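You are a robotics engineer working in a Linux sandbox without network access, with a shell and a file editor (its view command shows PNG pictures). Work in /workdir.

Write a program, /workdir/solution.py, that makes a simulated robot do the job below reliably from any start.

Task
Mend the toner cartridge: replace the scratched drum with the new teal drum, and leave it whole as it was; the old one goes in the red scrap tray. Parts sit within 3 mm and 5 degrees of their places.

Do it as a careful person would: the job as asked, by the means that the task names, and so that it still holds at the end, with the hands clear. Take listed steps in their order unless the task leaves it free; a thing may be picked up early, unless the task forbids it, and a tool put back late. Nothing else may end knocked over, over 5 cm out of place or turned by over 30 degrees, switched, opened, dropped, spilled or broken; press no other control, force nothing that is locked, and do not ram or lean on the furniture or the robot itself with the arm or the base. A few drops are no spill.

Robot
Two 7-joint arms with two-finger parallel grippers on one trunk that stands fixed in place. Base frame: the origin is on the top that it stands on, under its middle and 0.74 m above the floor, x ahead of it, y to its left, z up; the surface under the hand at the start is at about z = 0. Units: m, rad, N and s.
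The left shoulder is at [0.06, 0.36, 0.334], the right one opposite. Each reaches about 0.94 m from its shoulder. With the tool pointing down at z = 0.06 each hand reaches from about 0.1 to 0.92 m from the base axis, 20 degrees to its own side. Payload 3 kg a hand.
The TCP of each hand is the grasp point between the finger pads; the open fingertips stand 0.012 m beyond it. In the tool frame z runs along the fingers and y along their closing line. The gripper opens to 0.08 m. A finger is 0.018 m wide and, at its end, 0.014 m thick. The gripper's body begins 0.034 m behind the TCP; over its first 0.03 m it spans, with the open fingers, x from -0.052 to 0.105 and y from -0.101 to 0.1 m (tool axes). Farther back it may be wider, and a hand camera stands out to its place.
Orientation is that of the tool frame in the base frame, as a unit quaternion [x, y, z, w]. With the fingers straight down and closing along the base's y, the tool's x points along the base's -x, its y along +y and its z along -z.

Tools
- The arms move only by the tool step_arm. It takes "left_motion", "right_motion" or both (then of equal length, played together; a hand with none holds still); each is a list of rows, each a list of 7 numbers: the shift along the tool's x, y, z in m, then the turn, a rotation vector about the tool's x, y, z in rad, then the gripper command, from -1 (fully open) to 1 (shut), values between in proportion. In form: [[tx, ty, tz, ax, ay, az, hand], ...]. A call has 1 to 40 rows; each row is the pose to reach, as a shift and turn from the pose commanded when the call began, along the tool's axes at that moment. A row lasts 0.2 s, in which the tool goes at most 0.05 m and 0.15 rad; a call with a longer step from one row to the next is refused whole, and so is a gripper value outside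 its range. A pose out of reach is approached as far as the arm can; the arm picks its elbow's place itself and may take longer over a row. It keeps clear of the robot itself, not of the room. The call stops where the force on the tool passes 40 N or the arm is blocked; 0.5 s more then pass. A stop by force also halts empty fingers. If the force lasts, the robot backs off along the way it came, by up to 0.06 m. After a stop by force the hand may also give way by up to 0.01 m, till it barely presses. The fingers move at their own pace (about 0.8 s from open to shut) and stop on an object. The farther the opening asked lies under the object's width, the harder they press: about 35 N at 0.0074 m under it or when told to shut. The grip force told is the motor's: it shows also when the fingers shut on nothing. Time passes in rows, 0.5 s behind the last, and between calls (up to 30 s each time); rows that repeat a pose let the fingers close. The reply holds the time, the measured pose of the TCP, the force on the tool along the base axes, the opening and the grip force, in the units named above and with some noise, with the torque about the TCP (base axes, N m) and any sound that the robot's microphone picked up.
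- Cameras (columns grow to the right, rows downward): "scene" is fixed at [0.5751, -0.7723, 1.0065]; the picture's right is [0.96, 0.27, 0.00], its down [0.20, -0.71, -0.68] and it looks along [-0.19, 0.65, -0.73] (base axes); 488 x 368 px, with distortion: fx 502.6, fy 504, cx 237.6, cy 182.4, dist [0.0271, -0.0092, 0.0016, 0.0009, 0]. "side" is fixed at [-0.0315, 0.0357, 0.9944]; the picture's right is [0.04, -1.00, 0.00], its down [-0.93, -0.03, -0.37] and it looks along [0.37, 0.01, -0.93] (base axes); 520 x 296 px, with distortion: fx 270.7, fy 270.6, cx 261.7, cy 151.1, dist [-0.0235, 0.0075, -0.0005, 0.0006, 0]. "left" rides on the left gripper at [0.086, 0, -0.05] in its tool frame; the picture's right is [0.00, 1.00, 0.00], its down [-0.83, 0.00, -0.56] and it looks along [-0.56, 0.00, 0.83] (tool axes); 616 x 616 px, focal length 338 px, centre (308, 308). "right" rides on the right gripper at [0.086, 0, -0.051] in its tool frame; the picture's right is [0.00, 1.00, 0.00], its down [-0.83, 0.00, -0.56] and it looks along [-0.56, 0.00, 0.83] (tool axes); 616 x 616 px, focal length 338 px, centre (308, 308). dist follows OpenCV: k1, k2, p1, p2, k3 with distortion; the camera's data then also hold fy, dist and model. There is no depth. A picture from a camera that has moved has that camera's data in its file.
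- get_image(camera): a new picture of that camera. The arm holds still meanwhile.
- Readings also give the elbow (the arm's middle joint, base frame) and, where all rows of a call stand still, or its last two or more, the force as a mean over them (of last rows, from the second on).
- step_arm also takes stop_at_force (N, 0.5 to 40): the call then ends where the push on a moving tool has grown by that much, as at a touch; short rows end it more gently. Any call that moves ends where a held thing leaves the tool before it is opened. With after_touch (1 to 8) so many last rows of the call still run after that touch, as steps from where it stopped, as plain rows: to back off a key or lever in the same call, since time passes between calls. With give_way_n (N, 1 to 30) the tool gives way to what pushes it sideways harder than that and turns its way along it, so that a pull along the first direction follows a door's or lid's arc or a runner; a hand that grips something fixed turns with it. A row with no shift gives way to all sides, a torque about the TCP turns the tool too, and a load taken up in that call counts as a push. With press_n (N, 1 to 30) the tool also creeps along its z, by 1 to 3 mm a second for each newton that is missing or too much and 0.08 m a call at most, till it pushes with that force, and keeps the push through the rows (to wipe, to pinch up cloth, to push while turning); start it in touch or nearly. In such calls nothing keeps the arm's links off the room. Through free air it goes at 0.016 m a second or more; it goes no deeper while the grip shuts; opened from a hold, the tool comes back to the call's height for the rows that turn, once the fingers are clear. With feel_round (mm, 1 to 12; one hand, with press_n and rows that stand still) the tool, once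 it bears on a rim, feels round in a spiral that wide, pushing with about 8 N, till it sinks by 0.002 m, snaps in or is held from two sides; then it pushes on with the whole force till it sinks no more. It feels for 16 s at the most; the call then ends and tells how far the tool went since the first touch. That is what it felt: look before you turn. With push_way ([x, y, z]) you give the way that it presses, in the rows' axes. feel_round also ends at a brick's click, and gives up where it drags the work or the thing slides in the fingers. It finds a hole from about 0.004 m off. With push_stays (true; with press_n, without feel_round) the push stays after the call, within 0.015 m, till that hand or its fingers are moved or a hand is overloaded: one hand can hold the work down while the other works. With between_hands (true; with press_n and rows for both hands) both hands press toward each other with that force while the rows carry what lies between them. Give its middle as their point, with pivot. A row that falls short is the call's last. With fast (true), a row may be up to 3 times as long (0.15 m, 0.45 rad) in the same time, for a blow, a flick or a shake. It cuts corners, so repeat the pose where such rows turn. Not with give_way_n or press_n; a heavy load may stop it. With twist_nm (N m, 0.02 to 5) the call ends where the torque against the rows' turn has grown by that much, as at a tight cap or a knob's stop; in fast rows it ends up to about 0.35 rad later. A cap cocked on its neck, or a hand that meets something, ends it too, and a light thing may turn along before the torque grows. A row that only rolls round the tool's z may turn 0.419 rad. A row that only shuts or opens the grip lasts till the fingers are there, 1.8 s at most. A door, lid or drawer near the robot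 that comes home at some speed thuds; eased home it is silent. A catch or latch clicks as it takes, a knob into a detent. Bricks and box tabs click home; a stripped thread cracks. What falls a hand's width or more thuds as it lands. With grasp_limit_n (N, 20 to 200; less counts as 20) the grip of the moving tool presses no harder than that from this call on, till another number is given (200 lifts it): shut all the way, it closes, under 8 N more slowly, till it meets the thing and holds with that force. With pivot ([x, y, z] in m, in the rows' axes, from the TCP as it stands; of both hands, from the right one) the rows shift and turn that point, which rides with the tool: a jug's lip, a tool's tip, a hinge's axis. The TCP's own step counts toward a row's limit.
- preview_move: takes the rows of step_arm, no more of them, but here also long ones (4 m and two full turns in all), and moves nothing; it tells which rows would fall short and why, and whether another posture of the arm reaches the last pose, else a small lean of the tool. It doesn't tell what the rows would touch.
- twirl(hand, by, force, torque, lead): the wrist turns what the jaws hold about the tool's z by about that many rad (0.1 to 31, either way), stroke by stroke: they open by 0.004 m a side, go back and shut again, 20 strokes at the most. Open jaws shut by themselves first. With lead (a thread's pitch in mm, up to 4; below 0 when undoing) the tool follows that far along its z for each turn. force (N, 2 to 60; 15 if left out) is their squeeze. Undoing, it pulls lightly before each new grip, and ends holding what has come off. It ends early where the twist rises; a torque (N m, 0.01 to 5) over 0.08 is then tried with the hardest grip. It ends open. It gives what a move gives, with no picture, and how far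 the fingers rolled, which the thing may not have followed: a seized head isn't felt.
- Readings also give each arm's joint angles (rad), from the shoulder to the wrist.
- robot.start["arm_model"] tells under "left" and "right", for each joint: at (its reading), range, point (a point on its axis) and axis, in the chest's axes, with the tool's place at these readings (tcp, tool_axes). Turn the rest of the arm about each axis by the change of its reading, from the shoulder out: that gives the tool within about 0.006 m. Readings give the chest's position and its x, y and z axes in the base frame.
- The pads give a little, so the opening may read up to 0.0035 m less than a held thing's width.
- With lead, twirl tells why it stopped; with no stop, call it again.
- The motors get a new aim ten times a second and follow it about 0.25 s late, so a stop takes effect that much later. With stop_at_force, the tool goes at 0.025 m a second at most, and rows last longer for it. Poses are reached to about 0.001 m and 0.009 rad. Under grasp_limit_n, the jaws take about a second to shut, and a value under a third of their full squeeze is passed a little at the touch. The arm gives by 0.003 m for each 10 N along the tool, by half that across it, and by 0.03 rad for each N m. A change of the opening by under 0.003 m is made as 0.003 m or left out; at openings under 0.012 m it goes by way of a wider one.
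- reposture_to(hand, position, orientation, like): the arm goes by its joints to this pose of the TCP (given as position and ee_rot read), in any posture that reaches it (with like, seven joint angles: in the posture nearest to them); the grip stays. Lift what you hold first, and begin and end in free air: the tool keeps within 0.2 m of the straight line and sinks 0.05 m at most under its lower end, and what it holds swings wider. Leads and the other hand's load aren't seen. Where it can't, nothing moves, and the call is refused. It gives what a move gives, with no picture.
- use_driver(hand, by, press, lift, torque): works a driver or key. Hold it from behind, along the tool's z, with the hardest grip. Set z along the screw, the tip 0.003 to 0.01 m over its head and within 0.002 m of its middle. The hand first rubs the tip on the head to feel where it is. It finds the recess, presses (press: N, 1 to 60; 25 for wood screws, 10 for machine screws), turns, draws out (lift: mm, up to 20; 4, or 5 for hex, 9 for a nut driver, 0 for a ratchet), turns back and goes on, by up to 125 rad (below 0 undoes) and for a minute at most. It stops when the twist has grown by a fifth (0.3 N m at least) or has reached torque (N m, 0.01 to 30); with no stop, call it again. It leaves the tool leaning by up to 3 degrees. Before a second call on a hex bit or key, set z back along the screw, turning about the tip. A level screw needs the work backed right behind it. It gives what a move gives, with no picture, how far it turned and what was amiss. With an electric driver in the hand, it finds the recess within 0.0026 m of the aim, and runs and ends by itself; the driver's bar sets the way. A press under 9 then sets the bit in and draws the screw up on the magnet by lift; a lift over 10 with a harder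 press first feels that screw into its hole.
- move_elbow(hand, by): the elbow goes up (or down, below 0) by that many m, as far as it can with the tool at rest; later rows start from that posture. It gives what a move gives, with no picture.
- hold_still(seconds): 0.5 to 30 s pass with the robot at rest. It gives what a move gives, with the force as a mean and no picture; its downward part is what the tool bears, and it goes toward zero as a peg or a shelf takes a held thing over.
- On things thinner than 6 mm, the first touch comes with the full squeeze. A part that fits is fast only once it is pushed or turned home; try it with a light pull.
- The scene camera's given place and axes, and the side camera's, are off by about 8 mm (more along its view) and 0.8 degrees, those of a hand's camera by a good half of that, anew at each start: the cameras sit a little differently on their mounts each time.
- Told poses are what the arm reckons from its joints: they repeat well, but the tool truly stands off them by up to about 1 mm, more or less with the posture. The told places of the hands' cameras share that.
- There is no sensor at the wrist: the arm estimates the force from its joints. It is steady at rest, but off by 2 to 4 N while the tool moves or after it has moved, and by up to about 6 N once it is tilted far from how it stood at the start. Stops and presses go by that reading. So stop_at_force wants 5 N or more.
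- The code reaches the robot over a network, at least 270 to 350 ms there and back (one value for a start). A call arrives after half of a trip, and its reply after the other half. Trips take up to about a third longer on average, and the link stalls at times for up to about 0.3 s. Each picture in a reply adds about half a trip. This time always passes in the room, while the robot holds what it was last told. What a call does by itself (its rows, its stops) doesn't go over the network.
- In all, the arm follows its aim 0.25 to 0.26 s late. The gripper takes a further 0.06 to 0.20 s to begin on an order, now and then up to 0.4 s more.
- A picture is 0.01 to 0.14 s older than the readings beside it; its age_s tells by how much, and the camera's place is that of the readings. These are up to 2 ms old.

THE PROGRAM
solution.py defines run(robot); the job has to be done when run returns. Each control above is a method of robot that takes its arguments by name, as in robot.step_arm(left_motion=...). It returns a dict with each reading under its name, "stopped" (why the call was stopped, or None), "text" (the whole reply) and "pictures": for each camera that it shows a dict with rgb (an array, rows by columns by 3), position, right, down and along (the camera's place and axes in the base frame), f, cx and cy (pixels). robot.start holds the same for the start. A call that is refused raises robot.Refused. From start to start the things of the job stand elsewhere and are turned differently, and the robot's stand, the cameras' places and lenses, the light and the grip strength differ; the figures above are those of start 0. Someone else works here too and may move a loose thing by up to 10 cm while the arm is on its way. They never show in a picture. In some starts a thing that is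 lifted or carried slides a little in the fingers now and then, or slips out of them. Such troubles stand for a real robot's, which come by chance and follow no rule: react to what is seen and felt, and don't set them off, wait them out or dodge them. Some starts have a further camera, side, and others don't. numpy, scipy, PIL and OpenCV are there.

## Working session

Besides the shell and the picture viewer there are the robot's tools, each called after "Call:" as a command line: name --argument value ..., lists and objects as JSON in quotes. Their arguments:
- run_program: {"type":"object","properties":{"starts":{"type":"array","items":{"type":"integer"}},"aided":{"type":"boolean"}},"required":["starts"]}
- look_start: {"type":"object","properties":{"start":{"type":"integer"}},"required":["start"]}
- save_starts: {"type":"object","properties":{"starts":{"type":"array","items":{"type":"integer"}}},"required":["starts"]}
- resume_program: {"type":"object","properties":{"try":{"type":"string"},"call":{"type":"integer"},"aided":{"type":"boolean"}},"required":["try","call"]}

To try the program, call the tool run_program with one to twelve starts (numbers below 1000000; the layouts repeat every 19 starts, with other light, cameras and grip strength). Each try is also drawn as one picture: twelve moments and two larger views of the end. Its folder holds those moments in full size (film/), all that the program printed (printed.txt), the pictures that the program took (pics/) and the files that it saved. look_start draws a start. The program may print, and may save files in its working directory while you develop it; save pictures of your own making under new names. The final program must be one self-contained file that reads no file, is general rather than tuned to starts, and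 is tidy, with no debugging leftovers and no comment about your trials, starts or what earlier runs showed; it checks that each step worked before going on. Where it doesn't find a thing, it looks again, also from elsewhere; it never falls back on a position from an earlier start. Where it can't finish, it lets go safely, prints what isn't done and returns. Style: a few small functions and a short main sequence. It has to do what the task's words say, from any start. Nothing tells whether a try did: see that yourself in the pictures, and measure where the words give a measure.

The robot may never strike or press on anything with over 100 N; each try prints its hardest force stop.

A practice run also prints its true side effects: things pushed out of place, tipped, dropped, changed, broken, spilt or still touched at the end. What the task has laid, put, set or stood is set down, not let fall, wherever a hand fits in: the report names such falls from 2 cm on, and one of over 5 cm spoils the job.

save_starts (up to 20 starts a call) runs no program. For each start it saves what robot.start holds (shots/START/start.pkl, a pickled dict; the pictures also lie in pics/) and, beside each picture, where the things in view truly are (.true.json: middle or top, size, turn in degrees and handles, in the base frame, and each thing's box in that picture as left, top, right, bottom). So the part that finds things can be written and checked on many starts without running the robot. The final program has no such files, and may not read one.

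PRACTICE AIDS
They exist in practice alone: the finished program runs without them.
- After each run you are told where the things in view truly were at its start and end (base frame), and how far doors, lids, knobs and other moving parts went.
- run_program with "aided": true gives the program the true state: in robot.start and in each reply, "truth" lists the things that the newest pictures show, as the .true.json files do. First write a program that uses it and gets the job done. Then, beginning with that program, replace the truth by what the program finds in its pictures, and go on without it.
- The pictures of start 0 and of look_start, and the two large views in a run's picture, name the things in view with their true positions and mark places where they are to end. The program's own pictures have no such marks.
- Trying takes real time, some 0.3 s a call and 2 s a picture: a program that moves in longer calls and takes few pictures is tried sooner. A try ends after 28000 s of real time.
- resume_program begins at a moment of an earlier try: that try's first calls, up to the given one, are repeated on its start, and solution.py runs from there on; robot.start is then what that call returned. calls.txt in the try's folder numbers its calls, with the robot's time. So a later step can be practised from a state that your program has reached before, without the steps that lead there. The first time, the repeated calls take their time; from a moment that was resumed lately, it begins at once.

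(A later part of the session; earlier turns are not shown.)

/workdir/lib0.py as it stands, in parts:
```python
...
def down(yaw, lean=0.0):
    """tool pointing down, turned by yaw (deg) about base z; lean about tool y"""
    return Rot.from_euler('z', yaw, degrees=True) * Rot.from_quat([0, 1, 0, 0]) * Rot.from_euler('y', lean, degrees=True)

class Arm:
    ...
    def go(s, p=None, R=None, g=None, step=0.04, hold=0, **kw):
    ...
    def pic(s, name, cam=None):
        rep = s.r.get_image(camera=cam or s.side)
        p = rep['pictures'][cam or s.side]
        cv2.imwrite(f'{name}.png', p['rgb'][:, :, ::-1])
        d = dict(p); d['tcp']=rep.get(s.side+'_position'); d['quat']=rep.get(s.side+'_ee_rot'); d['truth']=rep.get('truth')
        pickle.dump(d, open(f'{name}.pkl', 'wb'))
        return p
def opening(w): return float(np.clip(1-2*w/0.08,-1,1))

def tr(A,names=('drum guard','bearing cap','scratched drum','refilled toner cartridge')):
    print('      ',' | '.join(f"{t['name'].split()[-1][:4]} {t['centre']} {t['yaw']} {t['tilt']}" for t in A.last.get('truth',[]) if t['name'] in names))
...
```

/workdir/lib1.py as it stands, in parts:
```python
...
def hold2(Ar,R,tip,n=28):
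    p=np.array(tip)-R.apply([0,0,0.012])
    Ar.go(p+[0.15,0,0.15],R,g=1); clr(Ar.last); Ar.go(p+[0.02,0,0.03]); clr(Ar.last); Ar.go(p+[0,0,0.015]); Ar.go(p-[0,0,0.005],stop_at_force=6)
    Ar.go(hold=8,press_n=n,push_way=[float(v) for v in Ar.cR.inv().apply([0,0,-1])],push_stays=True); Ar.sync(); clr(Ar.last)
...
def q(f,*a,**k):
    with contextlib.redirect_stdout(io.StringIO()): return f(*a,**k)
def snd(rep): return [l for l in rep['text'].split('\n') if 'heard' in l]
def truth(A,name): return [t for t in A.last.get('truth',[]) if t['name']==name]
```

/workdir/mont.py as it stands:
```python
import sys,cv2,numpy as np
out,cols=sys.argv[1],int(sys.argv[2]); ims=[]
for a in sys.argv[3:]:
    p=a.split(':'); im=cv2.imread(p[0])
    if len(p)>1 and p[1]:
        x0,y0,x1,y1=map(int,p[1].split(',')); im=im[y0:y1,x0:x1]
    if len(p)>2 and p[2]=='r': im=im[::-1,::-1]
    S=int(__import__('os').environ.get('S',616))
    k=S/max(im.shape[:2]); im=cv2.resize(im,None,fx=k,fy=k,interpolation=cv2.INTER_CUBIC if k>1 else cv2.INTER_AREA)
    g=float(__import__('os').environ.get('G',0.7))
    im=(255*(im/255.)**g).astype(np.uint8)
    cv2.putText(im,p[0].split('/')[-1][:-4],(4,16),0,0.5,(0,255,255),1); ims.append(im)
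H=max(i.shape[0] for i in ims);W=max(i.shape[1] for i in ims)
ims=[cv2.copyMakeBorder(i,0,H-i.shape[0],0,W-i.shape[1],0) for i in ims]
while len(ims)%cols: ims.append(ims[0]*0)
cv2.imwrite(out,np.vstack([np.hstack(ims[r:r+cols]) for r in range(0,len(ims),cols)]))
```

Call:
resume_program --try "runs/011_start0" --call 51 --aided true

```text
start 0: the program ran to its end; ended at 139 s after 24 calls; force stops 0; side effects: tc body is still touched; tc bearing1 is still touched; picture: runs/013_start0/film.png
truly, at the start (base frame, m): new teal drum middle [0.338, 0.096, 0.026], turned -84.0 degrees; bearing cap middle [0.198, 0.173, 0.046], turned -90.0 degrees; bearing cap middle [0.198, -0.093, 0.046], turned -90.0 degrees; drum guard middle [0.207, 0.04, 0.057], turned -90.0 degrees; scratched drum middle [0.198, 0.04, 0.034], turned -90.0 degrees; tray top [0.438, 0.04, 0.004], turned -90.0 degrees; cartridge leaflet middle [0.611, 0.096, 0.133], turned -92.0 degrees; key chart middle [0.529, -0.41, 0.133], turned -90.0 degrees; red scrap tray middle [0.438, 0.04, 0.015], turned -90.0 degrees; drum cradle middle [0.338, 0.096, 0.012], turned -84.0 degrees; six key cap middle [0.334, -0.208, 0.014], turned -90.0 degrees; lock key cap middle [0.334, -0.25, 0.014], turned -90.0 degrees
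truly, at the end (base frame, m): new teal drum middle [0.338, 0.096, 0.026], turned -84.0 degrees; bearing cap middle [0.194, 0.173, 0.072], turned -90.0 degrees; bearing cap middle [0.195, -0.094, 0.046], turned -90.0 degrees; drum guard middle [0.439, 0.04, 0.019], turned -90.0 degrees; scratched drum middle [0.195, 0.039, 0.034], turned -90.0 degrees; tray top [0.438, 0.04, 0.004], turned -90.0 degrees; refilled toner cartridge middle [0.224, 0.039, 0.025], turned -90.0 degrees; drum cradle middle [0.338, 0.096, 0.012], turned -84.0 degrees; red scrap tray middle [0.438, 0.04, 0.015], turned -90.0 degrees; zero key cap middle [0.292, -0.2, 0.014], turned -90.0 degrees; back key cap middle [0.25, -0.208, 0.014], turned -90.0 degrees; six key cap middle [0.334, -0.208, 0.014], turned -90.0 degrees; eight key cap middle [0.25, -0.25, 0.014], turned -90.0 degrees; minus key cap middle [0.292, -0.25, 0.014], turned -90.0 degrees; key drying rack middle [0.296, -0.25, 0.007], turned -90.0 degrees; lock key cap middle [0.334, -0.25, 0.014], turned -90.0 degrees
right go [0.194 0.172 0.058] -> [0.1944 0.1716 0.0578] F [0.2 1.4 1.7] open 0.0405 gf 0.0 rot err [ 0.003 -0.001  0.005] stopped None []
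right go [0.194 0.172 0.058] -> [0.1944 0.1717 0.0579] F [0.  1.5 1.8] open 0.0251 gf 35.2 rot err [ 0.    -0.001  0.006] stopped None []
left go [0.4075 0.0383 0.21  ] -> [0.4075 0.0379 0.2095] F [-0.3 -1.2  1.8] open 0.0 gf 27.1 rot err [-0.001  0.    -0.001] stopped None []
   clearance 0.064 [0.264, 0.279, 0.417, 2.035, 0.131, 1.395, 0.108] [0.843, 0.597, 0.485, 2.061, -0.461, 0.77, -3.06]
left go [0.2775 0.0383 0.09  ] -> [0.2769 0.0388 0.0899] F [-0.2 -2.2  3.7] open 0.0 gf 27.2 rot err [-0.001 -0.002 -0.003] stopped None []
   clearance -0.012 [0.351, 0.304, 0.487, 2.424, 0.223, 0.958, 0.152] [0.843, 0.597, 0.485, 2.061, -0.461, 0.77, -3.06]
left go [0.2575 0.0383 0.075 ] -> [0.2576 0.0387 0.075 ] F [-0.4 -2.3  4.1] open 0.0 gf 27.1 rot err [-0.001 -0.002 -0.003] stopped None []
left go [0.2575 0.0383 0.055 ] -> [0.2579 0.0383 0.067 ] F [ 0.5 -2.4  5.1] open 0.0 gf 27.3 rot err [-0.001 -0.002 -0.003] stopped stopped in row 1 (left hand): the force on the tool changed by as much as was asked; the commanded pose now lies on the row's line, as far along as the tool got []
left go [0.2579 0.0383 0.067 ] -> [0.2579 0.0382 0.0666] F [-5.4  1.3 26.5] open 0.0 gf 27.3 rot err [-0.006  0.004 -0.004] stopped None []
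   clearance -0.014 [0.339, 0.358, 0.525, 2.456, 0.201, 0.876, 0.19] [0.843, 0.597, 0.485, 2.061, -0.461, 0.77, -3.06]
0.0588 [0.1944 0.1717 0.0578] [ 0.8 -1.   1.6] 0.0251 []
0.0596 [0.1946 0.1717 0.0582] [ 1.5 -0.9  0.1] 0.0251 []
0.0604 [0.195  0.1718 0.0604] [ 0.4 -0.8  1.8] 0.0251 ['heard: pop']
0.0612 [0.195  0.1717 0.0602] [-0.5  0.7  1.6] 0.0251 []
0.062 [0.194  0.1717 0.0616] [-0.3  1.3  0.6] 0.0251 []
0.0628 [0.1941 0.1716 0.0615] [-0.2  1.2  0.6] 0.0251 []
0.0636 [0.194  0.1715 0.0624] [ 0.   1.1 -1. ] 0.0251 []
0.0644 [0.1939 0.1726 0.0635] [ 0.1  0.8 -1.4] 0.0251 []
right go [0.194  0.172  0.0844] -> [0.1937 0.1723 0.0835] F [ 0.2  0.2 -1.1] open 0.0251 gf 34.7 rot err [ 0.    -0.001  0.006] stopped None []
       cap [0.194, 0.173, 0.072] -90.0 0 | cap [0.195, -0.094, 0.046] -90.0 0 | guar [0.439, 0.04, 0.019] -90.0 0 | drum [0.195, 0.039, 0.034] -90.0 15 | cart [0.224, 0.039, 0.025] -90.0 0
```

```bash
cd /workdir; cat > ex10.py <<'E'
def run(robot):
    L = Arm(robot, 'left'); R = Arm(robot, 'right'); RL=L.cR
    q(L.go,L.cp+[0.02,0,0.03]); q(L.go,L.cp+[0.15,0,0.15]); q(L.go,[0.5,0.25,0.36]); q(L.go,[0.5,0.45,0.36],down(0))
    q(R.go,[0.25,0.23,0.09]); q(R.go,[0.25,0.23,0.035]); R.go([0.25,0.23,0.012],stop_at_force=5); tr(R); q(R.go,g=opening(0.04)); R.pic('h_set'); q(R.go,R.cp+[0,0,0.08]); R.pic('h_set2'); tr(R)
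    q(R.go,[0.195,0.13,0.11],down(270)); R.pic('h_seatl')
    q(R.go,[0.25,0.0,0.17],down(180)); q(R.go,[0.195,-0.094,0.12],down(90)); q(R.go,[0.195,-0.094,0.07]); R.go([0.195,-0.094,0.058],stop_at_force=6); R.go(g=1)
    q(L.go,[0.48,0.2,0.33],g=1)
    hold2(L,RL,[0.251,0.06,0.05])
    for k in range(5):
        rep=q(R.go,R.cp+[0,0,0.0008],hold=3); print(round(R.cp[2],4),R.p,R.F,R.opening,snd(rep))
    q(R.go,R.cp+[0,0,0.02]); L.pic('h_up_l')
    q(L.go,L.cp+[0.02,0,0.03]); q(L.go,L.cp+[0.15,0,0.15]); q(L.go,[0.5,0.25,0.36]); q(L.go,[0.5,0.45,0.36],down(0))
    q(R.go,[0.3,-0.135,0.09]); q(R.go,[0.3,-0.135,0.035]); R.go([0.3,-0.135,0.012],stop_at_force=5);q(R.go,g=opening(0.04)); q(R.go,R.cp+[0,0,0.08]); tr(R)
    q(R.go,[0.195,-0.04,0.11]); R.pic('h_seatr')
    q(R.go,[0.195,0.039,0.1],g=opening(0.032)); q(R.go,[0.195,0.039,0.062]); R.go([0.195,0.039,0.036],stop_at_force=6); R.pic('h_pre'); R.go(g=1); tr(R)
    for k in range(3): R.go(R.cp+[0,0,0.002],hold=2); tr(R)
E
cat lib0.py lib1.py ex10.py > solution.py; tail -1 runs/013_start0/calls.txt
```

```text
75 138.8 s get_image
```

Call:
resume_program --try "runs/013_start0" --call 75 --aided true

```text
start 0: the program ran to its end; ended at 225 s after 50 calls; force stops 0; side effects: tc worn drum is still touched; picture: runs/014_start0/film.png
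truly, at the start (base frame, m): new teal drum middle [0.338, 0.096, 0.026], turned -84.0 degrees; bearing cap middle [0.198, 0.173, 0.046], turned -90.0 degrees; bearing cap middle [0.198, -0.093, 0.046], turned -90.0 degrees; drum guard middle [0.207, 0.04, 0.057], turned -90.0 degrees; scratched drum middle [0.198, 0.04, 0.034], turned -90.0 degrees; tray top [0.438, 0.04, 0.004], turned -90.0 degrees; cartridge leaflet middle [0.611, 0.096, 0.133], turned -92.0 degrees; key chart middle [0.529, -0.41, 0.133], turned -90.0 degrees; red scrap tray middle [0.438, 0.04, 0.015], turned -90.0 degrees; drum cradle middle [0.338, 0.096, 0.012], turned -84.0 degrees; six key cap middle [0.334, -0.208, 0.014], turned -90.0 degrees; lock key cap middle [0.334, -0.25, 0.014], turned -90.0 degrees
truly, at the end (base frame, m): new teal drum middle [0.338, 0.096, 0.026], turned -84.0 degrees; bearing cap middle [0.25, 0.231, 0.009], turned -90.0 degrees; bearing cap middle [0.3, -0.134, 0.009], turned -90.0 degrees; drum guard middle [0.439, 0.04, 0.019], turned -90.0 degrees; scratched drum middle [0.195, 0.04, 0.04], turned -90.0 degrees; tray top [0.438, 0.04, 0.004], turned -90.0 degrees; refilled toner cartridge middle [0.224, 0.039, 0.025], turned -90.0 degrees; drum cradle middle [0.338, 0.096, 0.012], turned -84.0 degrees; red scrap tray middle [0.438, 0.04, 0.015], turned -90.0 degrees; back key cap middle [0.25, -0.208, 0.014], turned -90.0 degrees; zero key cap middle [0.292, -0.2, 0.014], turned -90.0 degrees; six key cap middle [0.334, -0.208, 0.014], turned -90.0 degrees; eight key cap middle [0.25, -0.25, 0.014], turned -90.0 degrees; minus key cap middle [0.292, -0.25, 0.014], turned -90.0 degrees; key drying rack middle [0.296, -0.25, 0.007], turned -90.0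 degrees; lock key cap middle [0.334, -0.25, 0.014], turned -90.0 degrees
6] stopped None []
   clearance 0.016 [0.286, 0.332, 0.546, 2.503, 0.185, 0.871, 0.171] [0.229, 0.119, 0.658, 2.967, -0.737, 0.105, 0.044]
0.059 [ 0.195  -0.0948  0.0585] [1.  1.5 0. ] 0.0251 []
0.0598 [ 0.1951 -0.0948  0.0587] [ 0.6  1.7 -0.2] 0.0251 []
0.0606 [ 0.1952 -0.0947  0.0606] [-0.8  0.8 -0.7] 0.0251 ['heard: pop']
0.0614 [ 0.1951 -0.095   0.0616] [-0.6  0.8 -0.9] 0.0251 []
0.0622 [ 0.1951 -0.095   0.0616] [-0.6  0.8 -1. ] 0.0251 []
right go [ 0.3   -0.135  0.012] -> [ 0.2998 -0.1346  0.0208] F [-1.2  1.2  1. ] open 0.0251 gf 35.5 rot err [0. 0. 0.] stopped stopped in row 1 (right hand): the force on the tool changed by as much as was asked; the commanded pose now lies on the row's line, as far along as the tool got []
       cap [0.25, 0.231, 0.009] -90.0 0 | cap [0.3, -0.134, 0.009] -90.0 0 | guar [0.439, 0.04, 0.019] -90.0 0 | drum [0.196, 0.039, 0.034] -90.0 15
right go [0.195 0.039 0.036] -> [0.1951 0.0386 0.0393] F [-0.7  0.1  3.3] open 0.0322 gf 0.1 rot err [ 0.001  0.001 -0.   ] stopped stopped in row 1 (right hand): the force on the tool changed by as much as was asked; the commanded pose now lies on the row's line, as far along as the tool got []
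right go [0.1951 0.0386 0.0393] -> [0.1952 0.0385 0.0392] F [-0.3  0.9  1.8] open 0.0223 gf 35.1 rot err [-0.001 -0.001  0.   ] stopped None []
       cap [0.25, 0.231, 0.009] -90.0 0 | cap [0.3, -0.134, 0.009] -90.0 0 | guar [0.439, 0.04, 0.019] -90.0 0 | drum [0.195, 0.04, 0.034] -90.0 15 | cart [0.224, 0.039, 0.025] -90.0 0
right go [0.1951 0.0386 0.0413] -> [0.1952 0.0384 0.0411] F [-0.6  1.   0.3] open 0.0223 gf 35.1 rot err [-0.001 -0.001  0.   ] stopped None []
       cap [0.25, 0.231, 0.009] -90.0 0 | cap [0.3, -0.134, 0.009] -90.0 0 | guar [0.439, 0.04, 0.019] -90.0 0 | drum [0.195, 0.04, 0.036] -90.0 15 | cart [0.224, 0.039, 0.025] -90.0 0
right go [0.1951 0.0386 0.0433] -> [0.1954 0.0383 0.0427] F [-1.1  1.1 -0.8] open 0.0223 gf 35.2 rot err [-0.001 -0.001  0.   ] stopped None []
       cap [0.25, 0.231, 0.009] -90.0 0 | cap [0.3, -0.134, 0.009] -90.0 0 | guar [0.439, 0.04, 0.019] -90.0 0 | drum [0.195, 0.04, 0.037] -90.0 15 | cart [0.224, 0.039, 0.025] -90.0 0
right go [0.1951 0.0386 0.0453] -> [0.1952 0.0384 0.0451] F [-0.5  0.9 -1. ] open 0.0223 gf 35.2 rot err [-0.001 -0.001  0.   ] stopped None []
       cap [0.25, 0.231, 0.009] -90.0 0 | cap [0.3, -0.134, 0.009] -90.0 0 | guar [0.439, 0.04, 0.019] -90.0 0 | drum [0.195, 0.04, 0.04] -90.0 15 | cart [0.224, 0.039, 0.025] -90.0 0
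```

```bash
cd /workdir; d=runs/014_start0; G=0.5 python3 mont.py view/m.png 3 $d/h_set.png $d/h_set2.png $d/h_up_l.png $d/h_seatl.png:200,0,420,220 $d/h_seatr.png:200,50,420,270 $d/h_pre.png; grep -n clearance $d/printed.txt; tail -1 $d/calls.txt
```

```text
7:   clearance 0.137 [0.169, 0.257, 0.483, 2.077, 0.103, 1.386, 0.094] [0.227, 0.119, 0.66, 2.969, -0.737, 0.105, 0.044]
9:   clearance 0.022 [0.258, 0.284, 0.548, 2.468, 0.188, 0.946, 0.147] [0.227, 0.119, 0.66, 2.969, -0.733, 0.105, 0.042]
13:   clearance 0.016 [0.286, 0.332, 0.546, 2.503, 0.185, 0.871, 0.171] [0.229, 0.119, 0.658, 2.967, -0.737, 0.105, 0.044]
125 225.2 s step_arm
```

View /workdir/view/m.png

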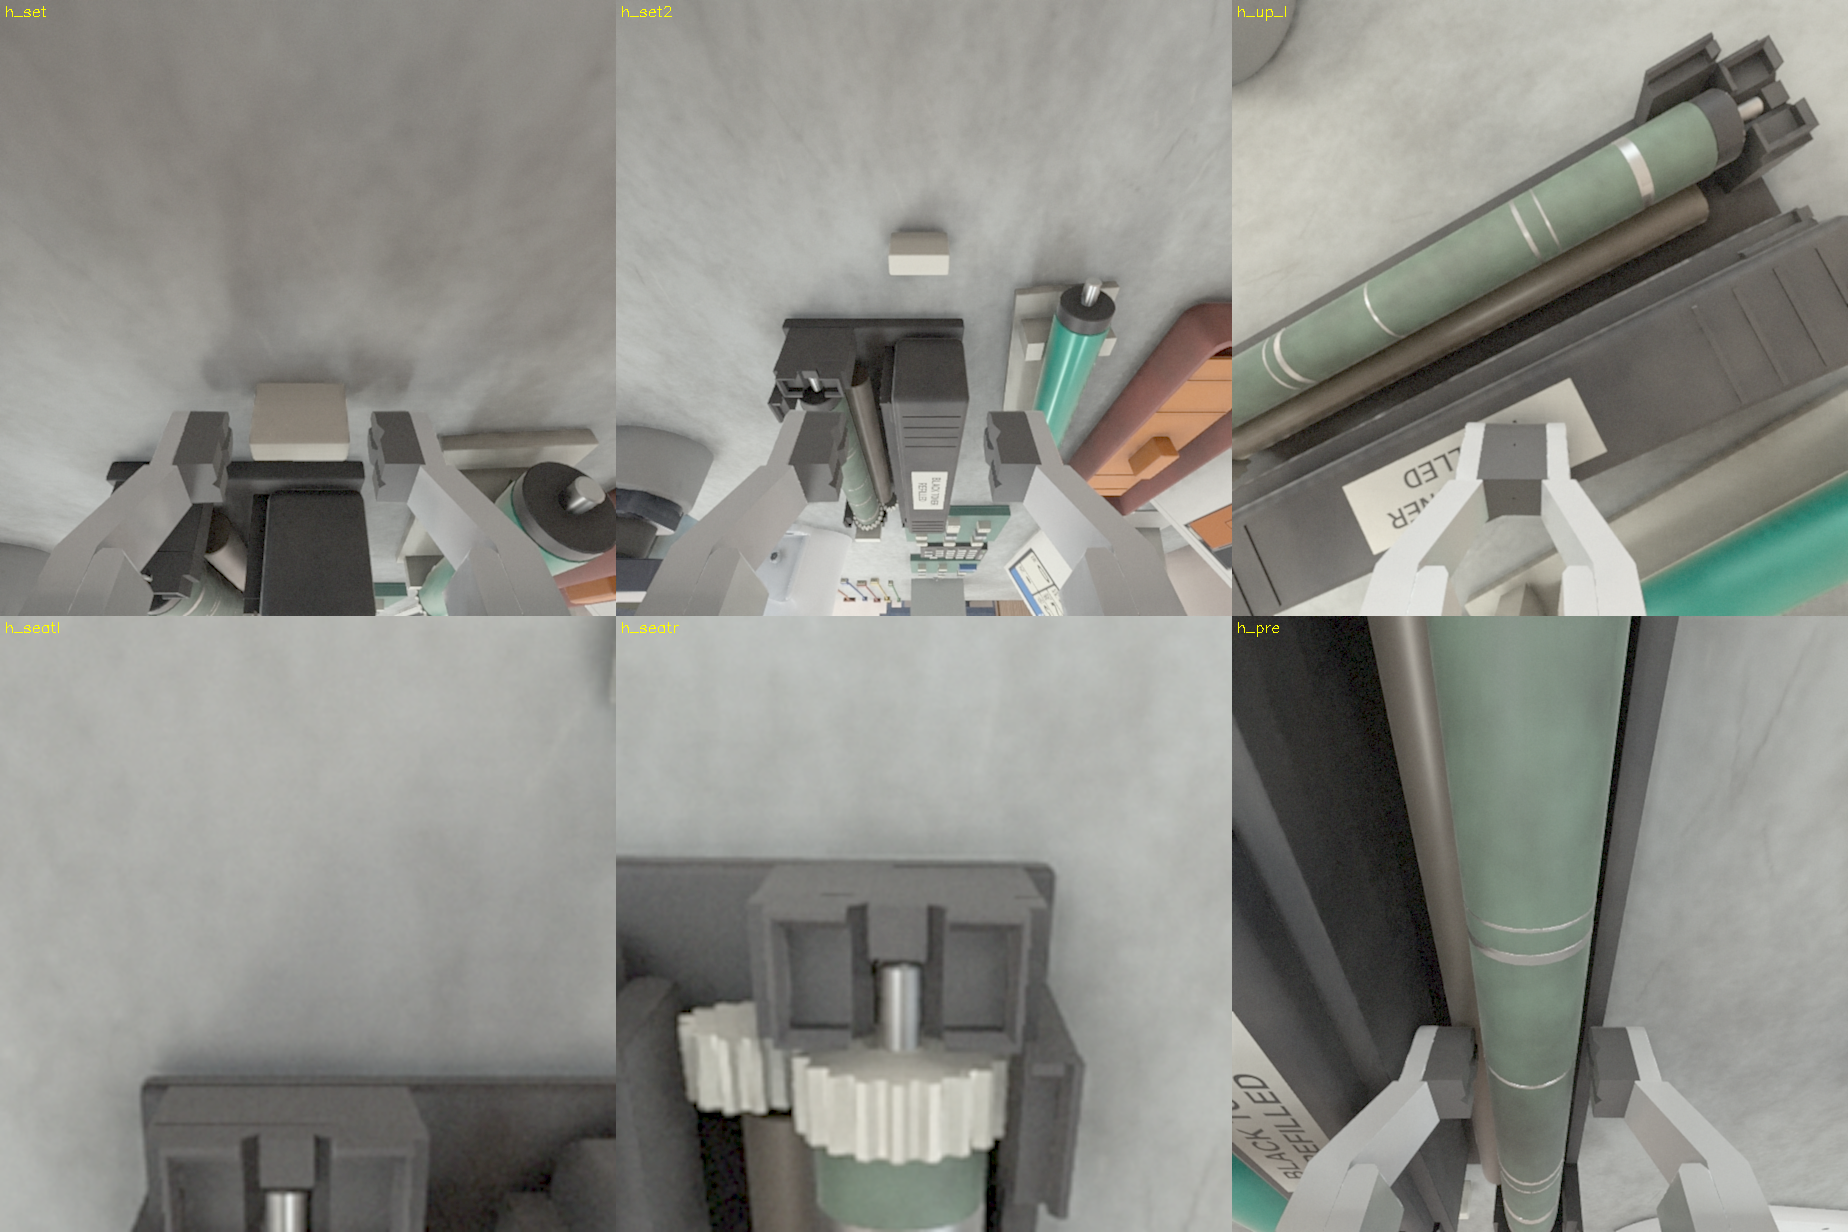

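```bash
cd /workdir; cat > ex11.py <<'E'
def run(robot):
    L = Arm(robot, 'left'); R = Arm(robot, 'right')
    c=np.array([0.1952,0.0385,0])
    q(R.go,c+[0,0,0.065],down(90)); R.pic('i_up'); tr(R)
    for dx,dy,da in [(0,0,0),(1,0,0),(-1,0,0),(2,0,0),(-2,0,0),(0,1,0),(0,-1,0),(0,2,0),(0,-2,0),(0,3,0),(0,-3,0),(3,0,0),(-3,0,0),(0,0,1),(0,0,-1)]:
        b=truth(R,'refilled toner cartridge')[0]['centre']
        p=c+[dx/1000,dy/1000,0]
        q(R.go,p+[0,0,0.06],down(90+da)); rep=q(R.go,p+[0,0,0.036],stop_at_force=6,step=0.004)
        d=truth(R,'scratched drum')[0]; b=truth(R,'refilled toner cartridge')[0]
        print(dx,dy,da,R.p,R.F,bool(rep['stopped']),snd(rep),d['centre'],d['yaw'],d['tilt'],b['centre'],b['yaw'])
        q(R.go,R.cp*[1,1,0]+[0,0,0.06])
E
cat lib0.py lib1.py ex11.py > solution.py
```

```text
(no output)
```

Call:
resume_program --try "runs/014_start0" --call 125 --aided true

```text
start 0: the program ran to its end; ended at 294 s after 47 calls; force stops 0; side effects: tc worn drum is still touched; picture: runs/015_start0/film.png
truly, at the start (base frame, m): new teal drum middle [0.338, 0.096, 0.026], turned -84.0 degrees; bearing cap middle [0.198, 0.173, 0.046], turned -90.0 degrees; bearing cap middle [0.198, -0.093, 0.046], turned -90.0 degrees; drum guard middle [0.207, 0.04, 0.057], turned -90.0 degrees; scratched drum middle [0.198, 0.04, 0.034], turned -90.0 degrees; tray top [0.438, 0.04, 0.004], turned -90.0 degrees; cartridge leaflet middle [0.611, 0.096, 0.133], turned -92.0 degrees; key chart middle [0.529, -0.41, 0.133], turned -90.0 degrees; red scrap tray middle [0.438, 0.04, 0.015], turned -90.0 degrees; drum cradle middle [0.338, 0.096, 0.012], turned -84.0 degrees; six key cap middle [0.334, -0.208, 0.014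], turned -90.0 degrees; lock key cap middle [0.334, -0.25, 0.014], turned -90.0 degrees
truly, at the end (base frame, m): new teal drum middle [0.338, 0.096, 0.026], turned -84.0 degrees; bearing cap middle [0.25, 0.231, 0.009], turned -90.0 degrees; bearing cap middle [0.3, -0.134, 0.009], turned -90.0 degrees; drum guard middle [0.439, 0.04, 0.019], turned -90.0 degrees; scratched drum middle [0.195, 0.039, 0.053], turned -91.0 degrees; tray top [0.438, 0.04, 0.004], turned -90.0 degrees; refilled toner cartridge middle [0.224, 0.039, 0.025], turned -90.0 degrees; drum cradle middle [0.338, 0.096, 0.012], turned -84.0 degrees; red scrap tray middle [0.438, 0.04, 0.015], turned -90.0 degrees; back key cap middle [0.25, -0.208, 0.014], turned -90.0 degrees; zero key cap middle [0.292, -0.2, 0.014], turned -90.0 degrees; six key cap middle [0.334, -0.208, 0.014], turned -90.0 degrees; eight key cap middle [0.25, -0.25, 0.014], turned -90.0 degrees; minus key cap middle [0.292, -0.25, 0.014], turned -90.0 degrees; key drying rack middle [0.296, -0.25, 0.007], turned -90.0 degrees; lock key cap middle [0.334, -0.25, 0.014], turned -90.0 degrees
       cap [0.25, 0.231, 0.009] -90.0 0 | cap [0.3, -0.134, 0.009] -90.0 0 | guar [0.439, 0.04, 0.019] -90.0 0 | drum [0.195, 0.039, 0.059] -90.0 15 | cart [0.224, 0.039, 0.025] -90.0 0
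0 0 0 [0.1948 0.0382 0.0393] [-0.8 -0.3  2.7] True [] [0.195, 0.039, 0.034] -90.0 15 [0.224, 0.039, 0.025] -90.0
1 0 0 [0.1957 0.0387 0.0392] [-1.2  0.9  3.1] True [] [0.196, 0.04, 0.034] -90.0 15 [0.224, 0.04, 0.025] -90.0
-1 0 0 [0.195  0.0388 0.0392] [-0.6  0.6  1.6] True [] [0.195, 0.04, 0.034] -90.0 15 [0.224, 0.04, 0.025] -90.0
2 0 0 [0.1967 0.0382 0.0391] [-1.6  0.3  3.2] True [] [0.197, 0.039, 0.034] -90.0 15 [0.225, 0.04, 0.025] -90.0
-2 0 0 [0.1938 0.0387 0.0392] [-0.3  1.5  2.3] True [] [0.194, 0.04, 0.034] -90.0 15 [0.223, 0.039, 0.025] -90.0
0 1 0 [0.1946 0.0399 0.0431] [-0.2  0.6  0.8] True [] [0.195, 0.041, 0.038] -90.0 15 [0.223, 0.039, 0.025] -90.0
0 -1 0 [0.1954 0.037  0.0392] [-0.9  1.1  2.8] True [] [0.195, 0.038, 0.034] -90.0 15 [0.223, 0.039, 0.025] -90.0
0 2 0 [0.1949 0.0402 0.0422] [-0.6 -0.7  3. ] True [] [0.195, 0.041, 0.037] -90.0 15 [0.223, 0.039, 0.025] -90.0
0 -2 0 [0.1948 0.0373 0.0393] [-0.8  0.7  2.3] True [] [0.195, 0.038, 0.034] -90.0 15 [0.223, 0.039, 0.025] -90.0
0 3 0 [0.1957 0.041  0.0479] [-1.4  0.8  2.4] True [] [0.196, 0.042, 0.043] -90.0 16 [0.224, 0.038, 0.025] -90.0
0 -3 0 [0.1954 0.0356 0.0419] [0.3 0.4 1.8] True [] [0.195, 0.037, 0.037] -90.0 15 [0.224, 0.038, 0.025] -90.0
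3 0 0 [0.1979 0.0388 0.0457] [-1.2  1.1  0.9] True [] [0.198, 0.04, 0.039] -90.0 15 [0.225, 0.038, 0.025] -90.0
-3 0 0 [0.1929 0.0381 0.0424] [-0.4  1.   0.2] True [] [0.193, 0.039, 0.035] -90.0 15 [0.221, 0.038, 0.025] -90.0
0 0 1 [0.1948 0.0389 0.0455] [-1.1  1.4  0.4] True [] [0.195, 0.04, 0.038] -89.0 15 [0.223, 0.039, 0.025] -89.0
0 0 -1 [0.1949 0.0381 0.0425] [-1.   0.9 -0.5] True [] [0.195, 0.039, 0.036] -90.0 15 [0.224, 0.039, 0.025] -90.0
```

```bash
cd /workdir; cat > ex12.py <<'E'
def run(robot):
    L = Arm(robot, 'left'); R = Arm(robot, 'right')
    q(R.go,[0.195,0.039,0.1],down(90)); q(R.go,[0.12,0.039,0.1]); q(R.go,[0.12,0.039,0.04]); q(R.go,[0.12,0.039,0.015],stop_at_force=5); q(R.go,g=opening(0.04)); tr(R)
    q(R.go,[0.12,0.039,0.1]); q(R.go,[0.195,-0.04,0.085]); R.pic('j_r'); q(R.go,[0.195,-0.07,0.075]); R.pic('j_r2'); q(R.go,[0.195,0.04,0.2]); R.pic('j_m');q(R.go,[0.195,0.19,0.085]); R.pic('j_l'); tr(R)
    t=truth(R,'scratched drum')[0]; n=None
    q(R.go,[0.338,0.096,0.1],down(96)); R.pic('j_new'); q(R.go,[0.338,0.096,0.032]); R.go(g=1); q(R.go,[0.338,0.096,0.08]); R.pic('j_newheld');tr(R,('new teal drum',))
    q(R.go,[0.195,0.0385,0.08],down(90)); tr(R,('new teal drum','refilled toner cartridge')); R.pic('j_over'); q(R.go,[0.195,0.0385,0.06]); R.go([0.195,0.0385,0.036],stop_at_force=6,step=0.004); tr(R,('new teal drum',))
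    q(R.go,g=opening(0.032)); q(R.go,R.cp+[0,0,0.06]); tr(R,('new teal drum','refilled toner cartridge'))
    q(R.go,[0.3,-0.134,0.1],g=opening(0.04)); q(R.go,[0.3,-0.134,0.021]); R.go(g=1); q(R.go,[0.3,-0.134,0.085]); q(R.go,[0.195,-0.094,0.085]); R.pic('j_cap'); tr(R)
E
cat lib0.py lib1.py ex12.py > solution.py
```

```text
(no output)
```

Call:
resume_program --try "runs/014_start0" --call 125 --aided true

```text
start 0: the program ran to its end; ended at 268 s after 32 calls; force stops 0; side effects: tc bearing2 is still touched; picture: runs/016_start0/film.png
truly, at the start (base frame, m): new teal drum middle [0.338, 0.096, 0.026], turned -84.0 degrees; bearing cap middle [0.198, 0.173, 0.046], turned -90.0 degrees; bearing cap middle [0.198, -0.093, 0.046], turned -90.0 degrees; drum guard middle [0.207, 0.04, 0.057], turned -90.0 degrees; scratched drum middle [0.198, 0.04, 0.034], turned -90.0 degrees; tray top [0.438, 0.04, 0.004], turned -90.0 degrees; cartridge leaflet middle [0.611, 0.096, 0.133], turned -92.0 degrees; key chart middle [0.529, -0.41, 0.133], turned -90.0 degrees; red scrap tray middle [0.438, 0.04, 0.015], turned -90.0 degrees; drum cradle middle [0.338, 0.096, 0.012], turned -84.0 degrees; six key cap middle [0.334, -0.208, 0.014], turned -90.0 degrees; lock key cap middle [0.334, -0.25, 0.014], turned -90.0 degrees
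truly, at the end (base frame, m): new teal drum middle [0.196, 0.04, 0.034], turned -90.0 degrees; bearing cap middle [0.25, 0.231, 0.009], turned -90.0 degrees; bearing cap middle [0.197, -0.094, 0.074], turned -90.0 degrees; drum guard middle [0.439, 0.04, 0.019], turned -90.0 degrees; scratched drum middle [0.121, 0.04, 0.013], turned -89.0 degrees; tray top [0.438, 0.04, 0.004], turned -90.0 degrees; back key cap middle [0.25, -0.208, 0.014], turned -90.0 degrees; refilled toner cartridge middle [0.225, 0.04, 0.025], turned -90.0 degrees; zero key cap middle [0.292, -0.2, 0.014], turned -90.0 degrees; eight key cap middle [0.25, -0.25, 0.014], turned -90.0 degrees; six key cap middle [0.334, -0.208, 0.014], turned -90.0 degrees; minus key cap middle [0.292, -0.25, 0.014], turned -90.0 degrees; key drying rack middle [0.296, -0.25, 0.007], turned -90.0 degrees; four key cap middle [0.25, -0.292, 0.014], turned -90.0 degrees; lock key cap middle [0.334, -0.25, 0.014], turned -90.0 degrees; two key cap middle [0.292, -0.292, 0.014], turned -90.0 degrees
       cap [0.25, 0.231, 0.009] -90.0 0 | cap [0.3, -0.134, 0.009] -90.0 0 | guar [0.439, 0.04, 0.019] -90.0 0 | drum [0.121, 0.04, 0.013] -89.0 7 | cart [0.224, 0.039, 0.025] -90.0 0
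       cap [0.25, 0.231, 0.009] -90.0 0 | cap [0.3, -0.134, 0.009] -90.0 0 | guar [0.439, 0.04, 0.019] -90.0 0 | drum [0.121, 0.04, 0.013] -89.0 7 | cart [0.224, 0.039, 0.025] -90.0 0
right go [0.338 0.096 0.032] -> [0.3391 0.095  0.0319] F [-1.3  0.4 -0.3] open 0.0228 gf 34.7 rot err [ 0.001  0.001 -0.001] stopped None []
       drum [0.338, 0.096, 0.074] -84.0 0
       drum [0.196, 0.039, 0.075] -90.0 0 | cart [0.224, 0.039, 0.025] -90.0 0
right go [0.195  0.0385 0.036 ] -> [0.1951 0.0385 0.039 ] F [-0.2  2.   1.6] open 0.0228 gf 35.5 rot err [ 0.003 -0.     0.006] stopped stopped in row 6 (right hand): the force on the tool changed by as much as was asked; the commanded pose now lies on the row's line, as far along as the tool got []
       drum [0.195, 0.04, 0.034] -90.0 0
       drum [0.196, 0.04, 0.034] -90.0 15 | cart [0.225, 0.04, 0.025] -90.0 0
right go [ 0.3   -0.134  0.021] -> [ 0.3008 -0.1337  0.0213] F [-0.5  0.4  1.1] open 0.0251 gf 35.0 rot err [ 0.001  0.001 -0.003] stopped None []
       cap [0.25, 0.231, 0.009] -90.0 0 | cap [0.197, -0.094, 0.074] -90.0 0 | guar [0.439, 0.04, 0.019] -90.0 0 | drum [0.121, 0.04, 0.013] -89.0 7 | cart [0.225, 0.04, 0.025] -90.0 0
```

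```bash
cd /workdir; d=runs/016_start0; G=0.55 python3 mont.py view/m.png 3 $d/j_r.png $d/j_r2.png $d/j_m.png $d/j_l.png $d/j_newheld.png $d/j_cap.png;  tail -1 $d/calls.txt
```

```text
157 267.5 s get_image
```

View /workdir/view/m.png

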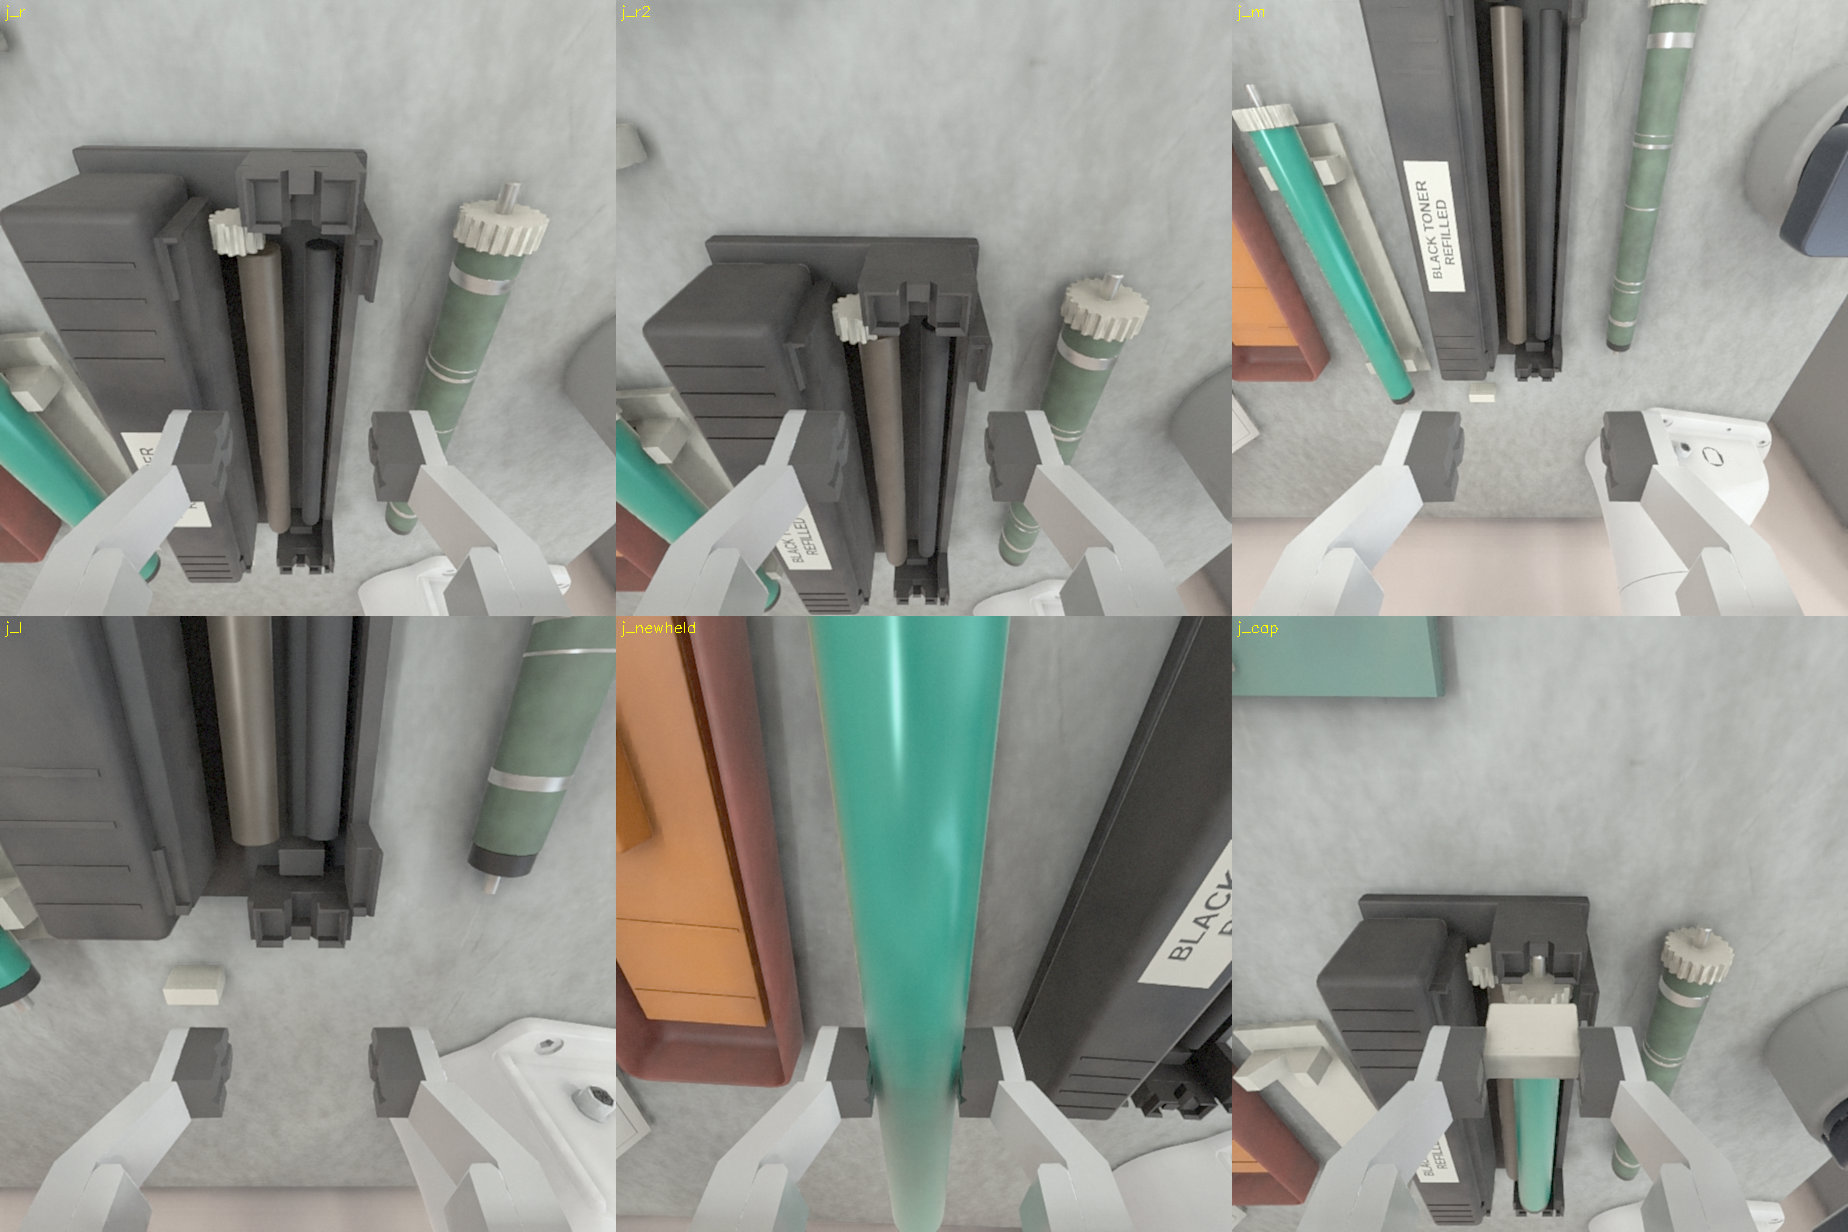

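```bash
cd /workdir; cat > ex13.py <<'E'
def run(robot):
    L = Arm(robot, 'left'); R = Arm(robot, 'right')
    c=np.array([0.1945,-0.0935,0])
    def st(): 
        d=[t for t in truth(R,'bearing cap') if t['centre'][1]<0][0]; b=truth(R,'refilled toner cartridge')[0]; return d['centre'],d['yaw'],d['tilt'],b['centre'],b['yaw'],b['tilt']
    for dx,dy,da in [(0,3,0),(0,-3,0),(0,2,0),(0,-2,0),(3,0,0),(-3,0,0),(2,0,0),(-2,0,0),(0,1,0),(0,-1,0),(0,0,3),(0,0,0)]:
        p=c+[dx/1000,dy/1000,0]
        q(R.go,p+[0,0,0.074],down(90+da)); rep=q(R.go,p+[0,0,0.0595],stop_at_force=5,step=0.002)
        print(dx,dy,da,R.p,R.F,bool(rep['stopped']),snd(rep),*st())
        if (dx,dy,da)!=(0,0,0): q(R.go,R.cp*[1,1,0]+[0,0,0.074])
    for k in range(12):
        rep=q(R.go,R.cp-[0,0,0.0008],hold=3); print(round(R.cp[2],4),R.p,R.F,snd(rep),*st())
E
cat lib0.py lib1.py ex13.py > solution.py
```

```text
(no output)
```

Call:
resume_program --try "runs/016_start0" --call 157 --aided true

```text
start 0: the program ran to its end; ended at 348 s after 47 calls; force stops 1, the hardest at 45 N; side effects: tc bearing2 is still touched; picture: runs/017_start0/film.png
truly, at the start (base frame, m): new teal drum middle [0.338, 0.096, 0.026], turned -84.0 degrees; bearing cap middle [0.198, 0.173, 0.046], turned -90.0 degrees; bearing cap middle [0.198, -0.093, 0.046], turned -90.0 degrees; drum guard middle [0.207, 0.04, 0.057], turned -90.0 degrees; scratched drum middle [0.198, 0.04, 0.034], turned -90.0 degrees; tray top [0.438, 0.04, 0.004], turned -90.0 degrees; cartridge leaflet middle [0.611, 0.096, 0.133], turned -92.0 degrees; key chart middle [0.529, -0.41, 0.133], turned -90.0 degrees; red scrap tray middle [0.438, 0.04, 0.015], turned -90.0 degrees; drum cradle middle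 [0.338, 0.096, 0.012], turned -84.0 degrees; six key cap middle [0.334, -0.208, 0.014], turned -90.0 degrees; lock key cap middle [0.334, -0.25, 0.014], turned -90.0 degrees
truly, at the end (base frame, m): new teal drum middle [0.198, 0.04, 0.034], turned -91.0 degrees; bearing cap middle [0.25, 0.231, 0.009], turned -90.0 degrees; bearing cap middle [0.195, -0.093, 0.046], turned -91.0 degrees; drum guard middle [0.439, 0.04, 0.019], turned -90.0 degrees; scratched drum middle [0.118, 0.04, 0.013], turned -90.0 degrees; tray top [0.438, 0.04, 0.004], turned -90.0 degrees; back key cap middle [0.25, -0.208, 0.014], turned -90.0 degrees; refilled toner cartridge middle [0.226, 0.039, 0.025], turned -91.0 degrees; zero key cap middle [0.292, -0.2, 0.014], turned -90.0 degrees; eight key cap middle [0.25, -0.25, 0.014], turned -90.0 degrees; six key cap middle [0.334, -0.208, 0.014], turned -90.0 degrees; minus key cap middle [0.292, -0.25, 0.014], turned -90.0 degrees; key drying rack middle [0.296, -0.25, 0.007], turned -90.0 degrees; four key cap middle [0.25, -0.292, 0.014], turned -90.0 degrees; lock key cap middle [0.334, -0.25, 0.014], turned -90.0 degrees; two key cap middle [0.292, -0.292, 0.014], turned -90.0 degrees
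0.195, -0.091, 0.051] -90.0 1 [0.226, 0.039, 0.025] -90.0 0
0 -2 0 [ 0.1947 -0.0953  0.0661] [-1.4  0.6  5.3] True [] [0.195, -0.095, 0.051] -90.0 2 [0.226, 0.039, 0.025] -90.0 0
3 0 0 [ 0.1971 -0.0941  0.0623] [-0.9  1.3 -0.9] True ['heard: snap'] [0.197, -0.094, 0.047] -90.0 2 [0.226, 0.039, 0.025] -90.0 0
-3 0 0 [ 0.1919 -0.0937  0.062 ] [-0.2  0.2  4. ] True [] [0.192, -0.093, 0.046] -90.0 0 [0.223, 0.039, 0.025] -91.0 0
2 0 0 [ 0.1964 -0.0927  0.0622] [-2.2 -0.6  2.4] True [] [0.197, -0.092, 0.046] -90.0 0 [0.227, 0.04, 0.025] -91.0 0
-2 0 0 [ 0.1924 -0.0942  0.0622] [0.2 0.1 3.1] True [] [0.192, -0.094, 0.046] -90.0 0 [0.223, 0.038, 0.025] -91.0 0
0 1 0 [ 0.1953 -0.0923  0.0634] [-1.4  0.6 -1.1] True [] [0.195, -0.092, 0.047] -90.0 0 [0.224, 0.04, 0.026] -90.0 0
0 -1 0 [ 0.1944 -0.0943  0.0629] [-0.9  0.5 -2.5] True [] [0.195, -0.095, 0.048] -90.0 0 [0.224, 0.038, 0.026] -91.0 0
0 0 3 [ 0.1943 -0.0932  0.0626] [ 0.3  1.  -1.8] True [] [0.195, -0.094, 0.047] -87.0 0 [0.219, 0.04, 0.026] -88.0 0
0 0 0 [ 0.1942 -0.0939  0.0623] [-0.9  1.1 -1.7] True [] [0.194, -0.094, 0.047] -90.0 0 [0.225, 0.038, 0.025] -91.0 0
0.0615 [ 0.1944 -0.094   0.0618] [-1.5  0.5 -1.5] [] [0.194, -0.094, 0.046] -90.0 0 [0.226, 0.038, 0.025] -91.0 0
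0.0607 [ 0.1946 -0.0938  0.0616] [-1.5 -2.5  8.5] [] [0.195, -0.094, 0.046] -90.0 0 [0.226, 0.038, 0.025] -91.0 0
0.0599 [ 0.1946 -0.0938  0.0616] [-3.1 -2.9  9.6] [] [0.195, -0.094, 0.046] -91.0 0 [0.226, 0.038, 0.025] -91.0 0
0.0591 [ 0.1947 -0.0937  0.0615] [-2.9 -2.  11.1] [] [0.195, -0.094, 0.046] -91.0 0 [0.226, 0.038, 0.025] -91.0 0
0.0583 [ 0.1947 -0.0936  0.0614] [-3.4 -5.4 23.3] [] [0.195, -0.094, 0.046] -90.0 0 [0.226, 0.038, 0.025] -91.0 0
0.0575 [ 0.1947 -0.0935  0.0614] [-4.  -4.9 27.4] [] [0.195, -0.094, 0.046] -90.0 0 [0.226, 0.039, 0.025] -91.0 0
0.0567 [ 0.1948 -0.0934  0.0614] [-3.8 -4.5 26.4] [] [0.195, -0.094, 0.046] -91.0 0 [0.226, 0.039, 0.025] -91.0 0
0.0559 [ 0.1948 -0.0933  0.0613] [-5.2 -6.7 36. ] [] [0.195, -0.094, 0.046] -91.0 0 [0.226, 0.039, 0.025] -91.0 0
0.0618 [ 0.1945 -0.0934  0.0618] [-1.7  1.8 -2.5] [] [0.195, -0.093, 0.047] -91.0 0 [0.226, 0.039, 0.025] -91.0 0
0.061 [ 0.1945 -0.0935  0.0615] [-2.2  0.5  2.4] [] [0.195, -0.093, 0.046] -91.0 0 [0.226, 0.039, 0.025] -91.0 0
0.0602 [ 0.1945 -0.0934  0.0615] [-2.5 -0.8  9.2] [] [0.195, -0.093, 0.046] -91.0 0 [0.226, 0.039, 0.025] -91.0 0
0.0594 [ 0.1946 -0.0934  0.0615] [-2.3 -1.7 16.6] [] [0.195, -0.093, 0.046] -91.0 0 [0.226, 0.039, 0.025] -91.0 0
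```

```bash
cd /workdir; head -5 runs/017_start0/printed.txt; cat runs/017_start0/calls.txt | tail -48 | head -16
```

```text
0 3 0 [ 0.1943 -0.0901  0.0631] [-1.8  0.7  3.3] True [] [0.194, -0.09, 0.051] -90.0 1 [0.226, 0.039, 0.025] -90.0 0
0 -3 0 [ 0.1942 -0.097   0.0631] [-0.3 -0.2  2.2] True [] [0.194, -0.097, 0.051] -90.0 1 [0.226, 0.039, 0.025] -90.0 0
0 2 0 [ 0.1947 -0.0911  0.0652] [-0.9 -0.4  3.8] True [] [0.195, -0.091, 0.051] -90.0 1 [0.226, 0.039, 0.025] -90.0 0
0 -2 0 [ 0.1947 -0.0953  0.0661] [-1.4  0.6  5.3] True [] [0.195, -0.095, 0.051] -90.0 2 [0.226, 0.039, 0.025] -90.0 0
3 0 0 [ 0.1971 -0.0941  0.0623] [-0.9  1.3 -0.9] True ['heard: snap'] [0.197, -0.094, 0.047] -90.0 2 [0.226, 0.039, 0.025] -90.0 0
157 267.0 s get_image
158 268.5 s step_arm
159 271.2 s step_arm
160 272.3 s step_arm
161 273.4 s step_arm
162 275.9 s step_arm
163 277.7 s step_arm
164 278.9 s step_arm
165 281.3 s step_arm
166 282.4 s step_arm
167 283.7 s step_arm
168 286.0 s step_arm
169 287.0 s step_arm
170 288.2 s step_arm
171 290.8 s step_arm
172 291.9 s step_arm
```

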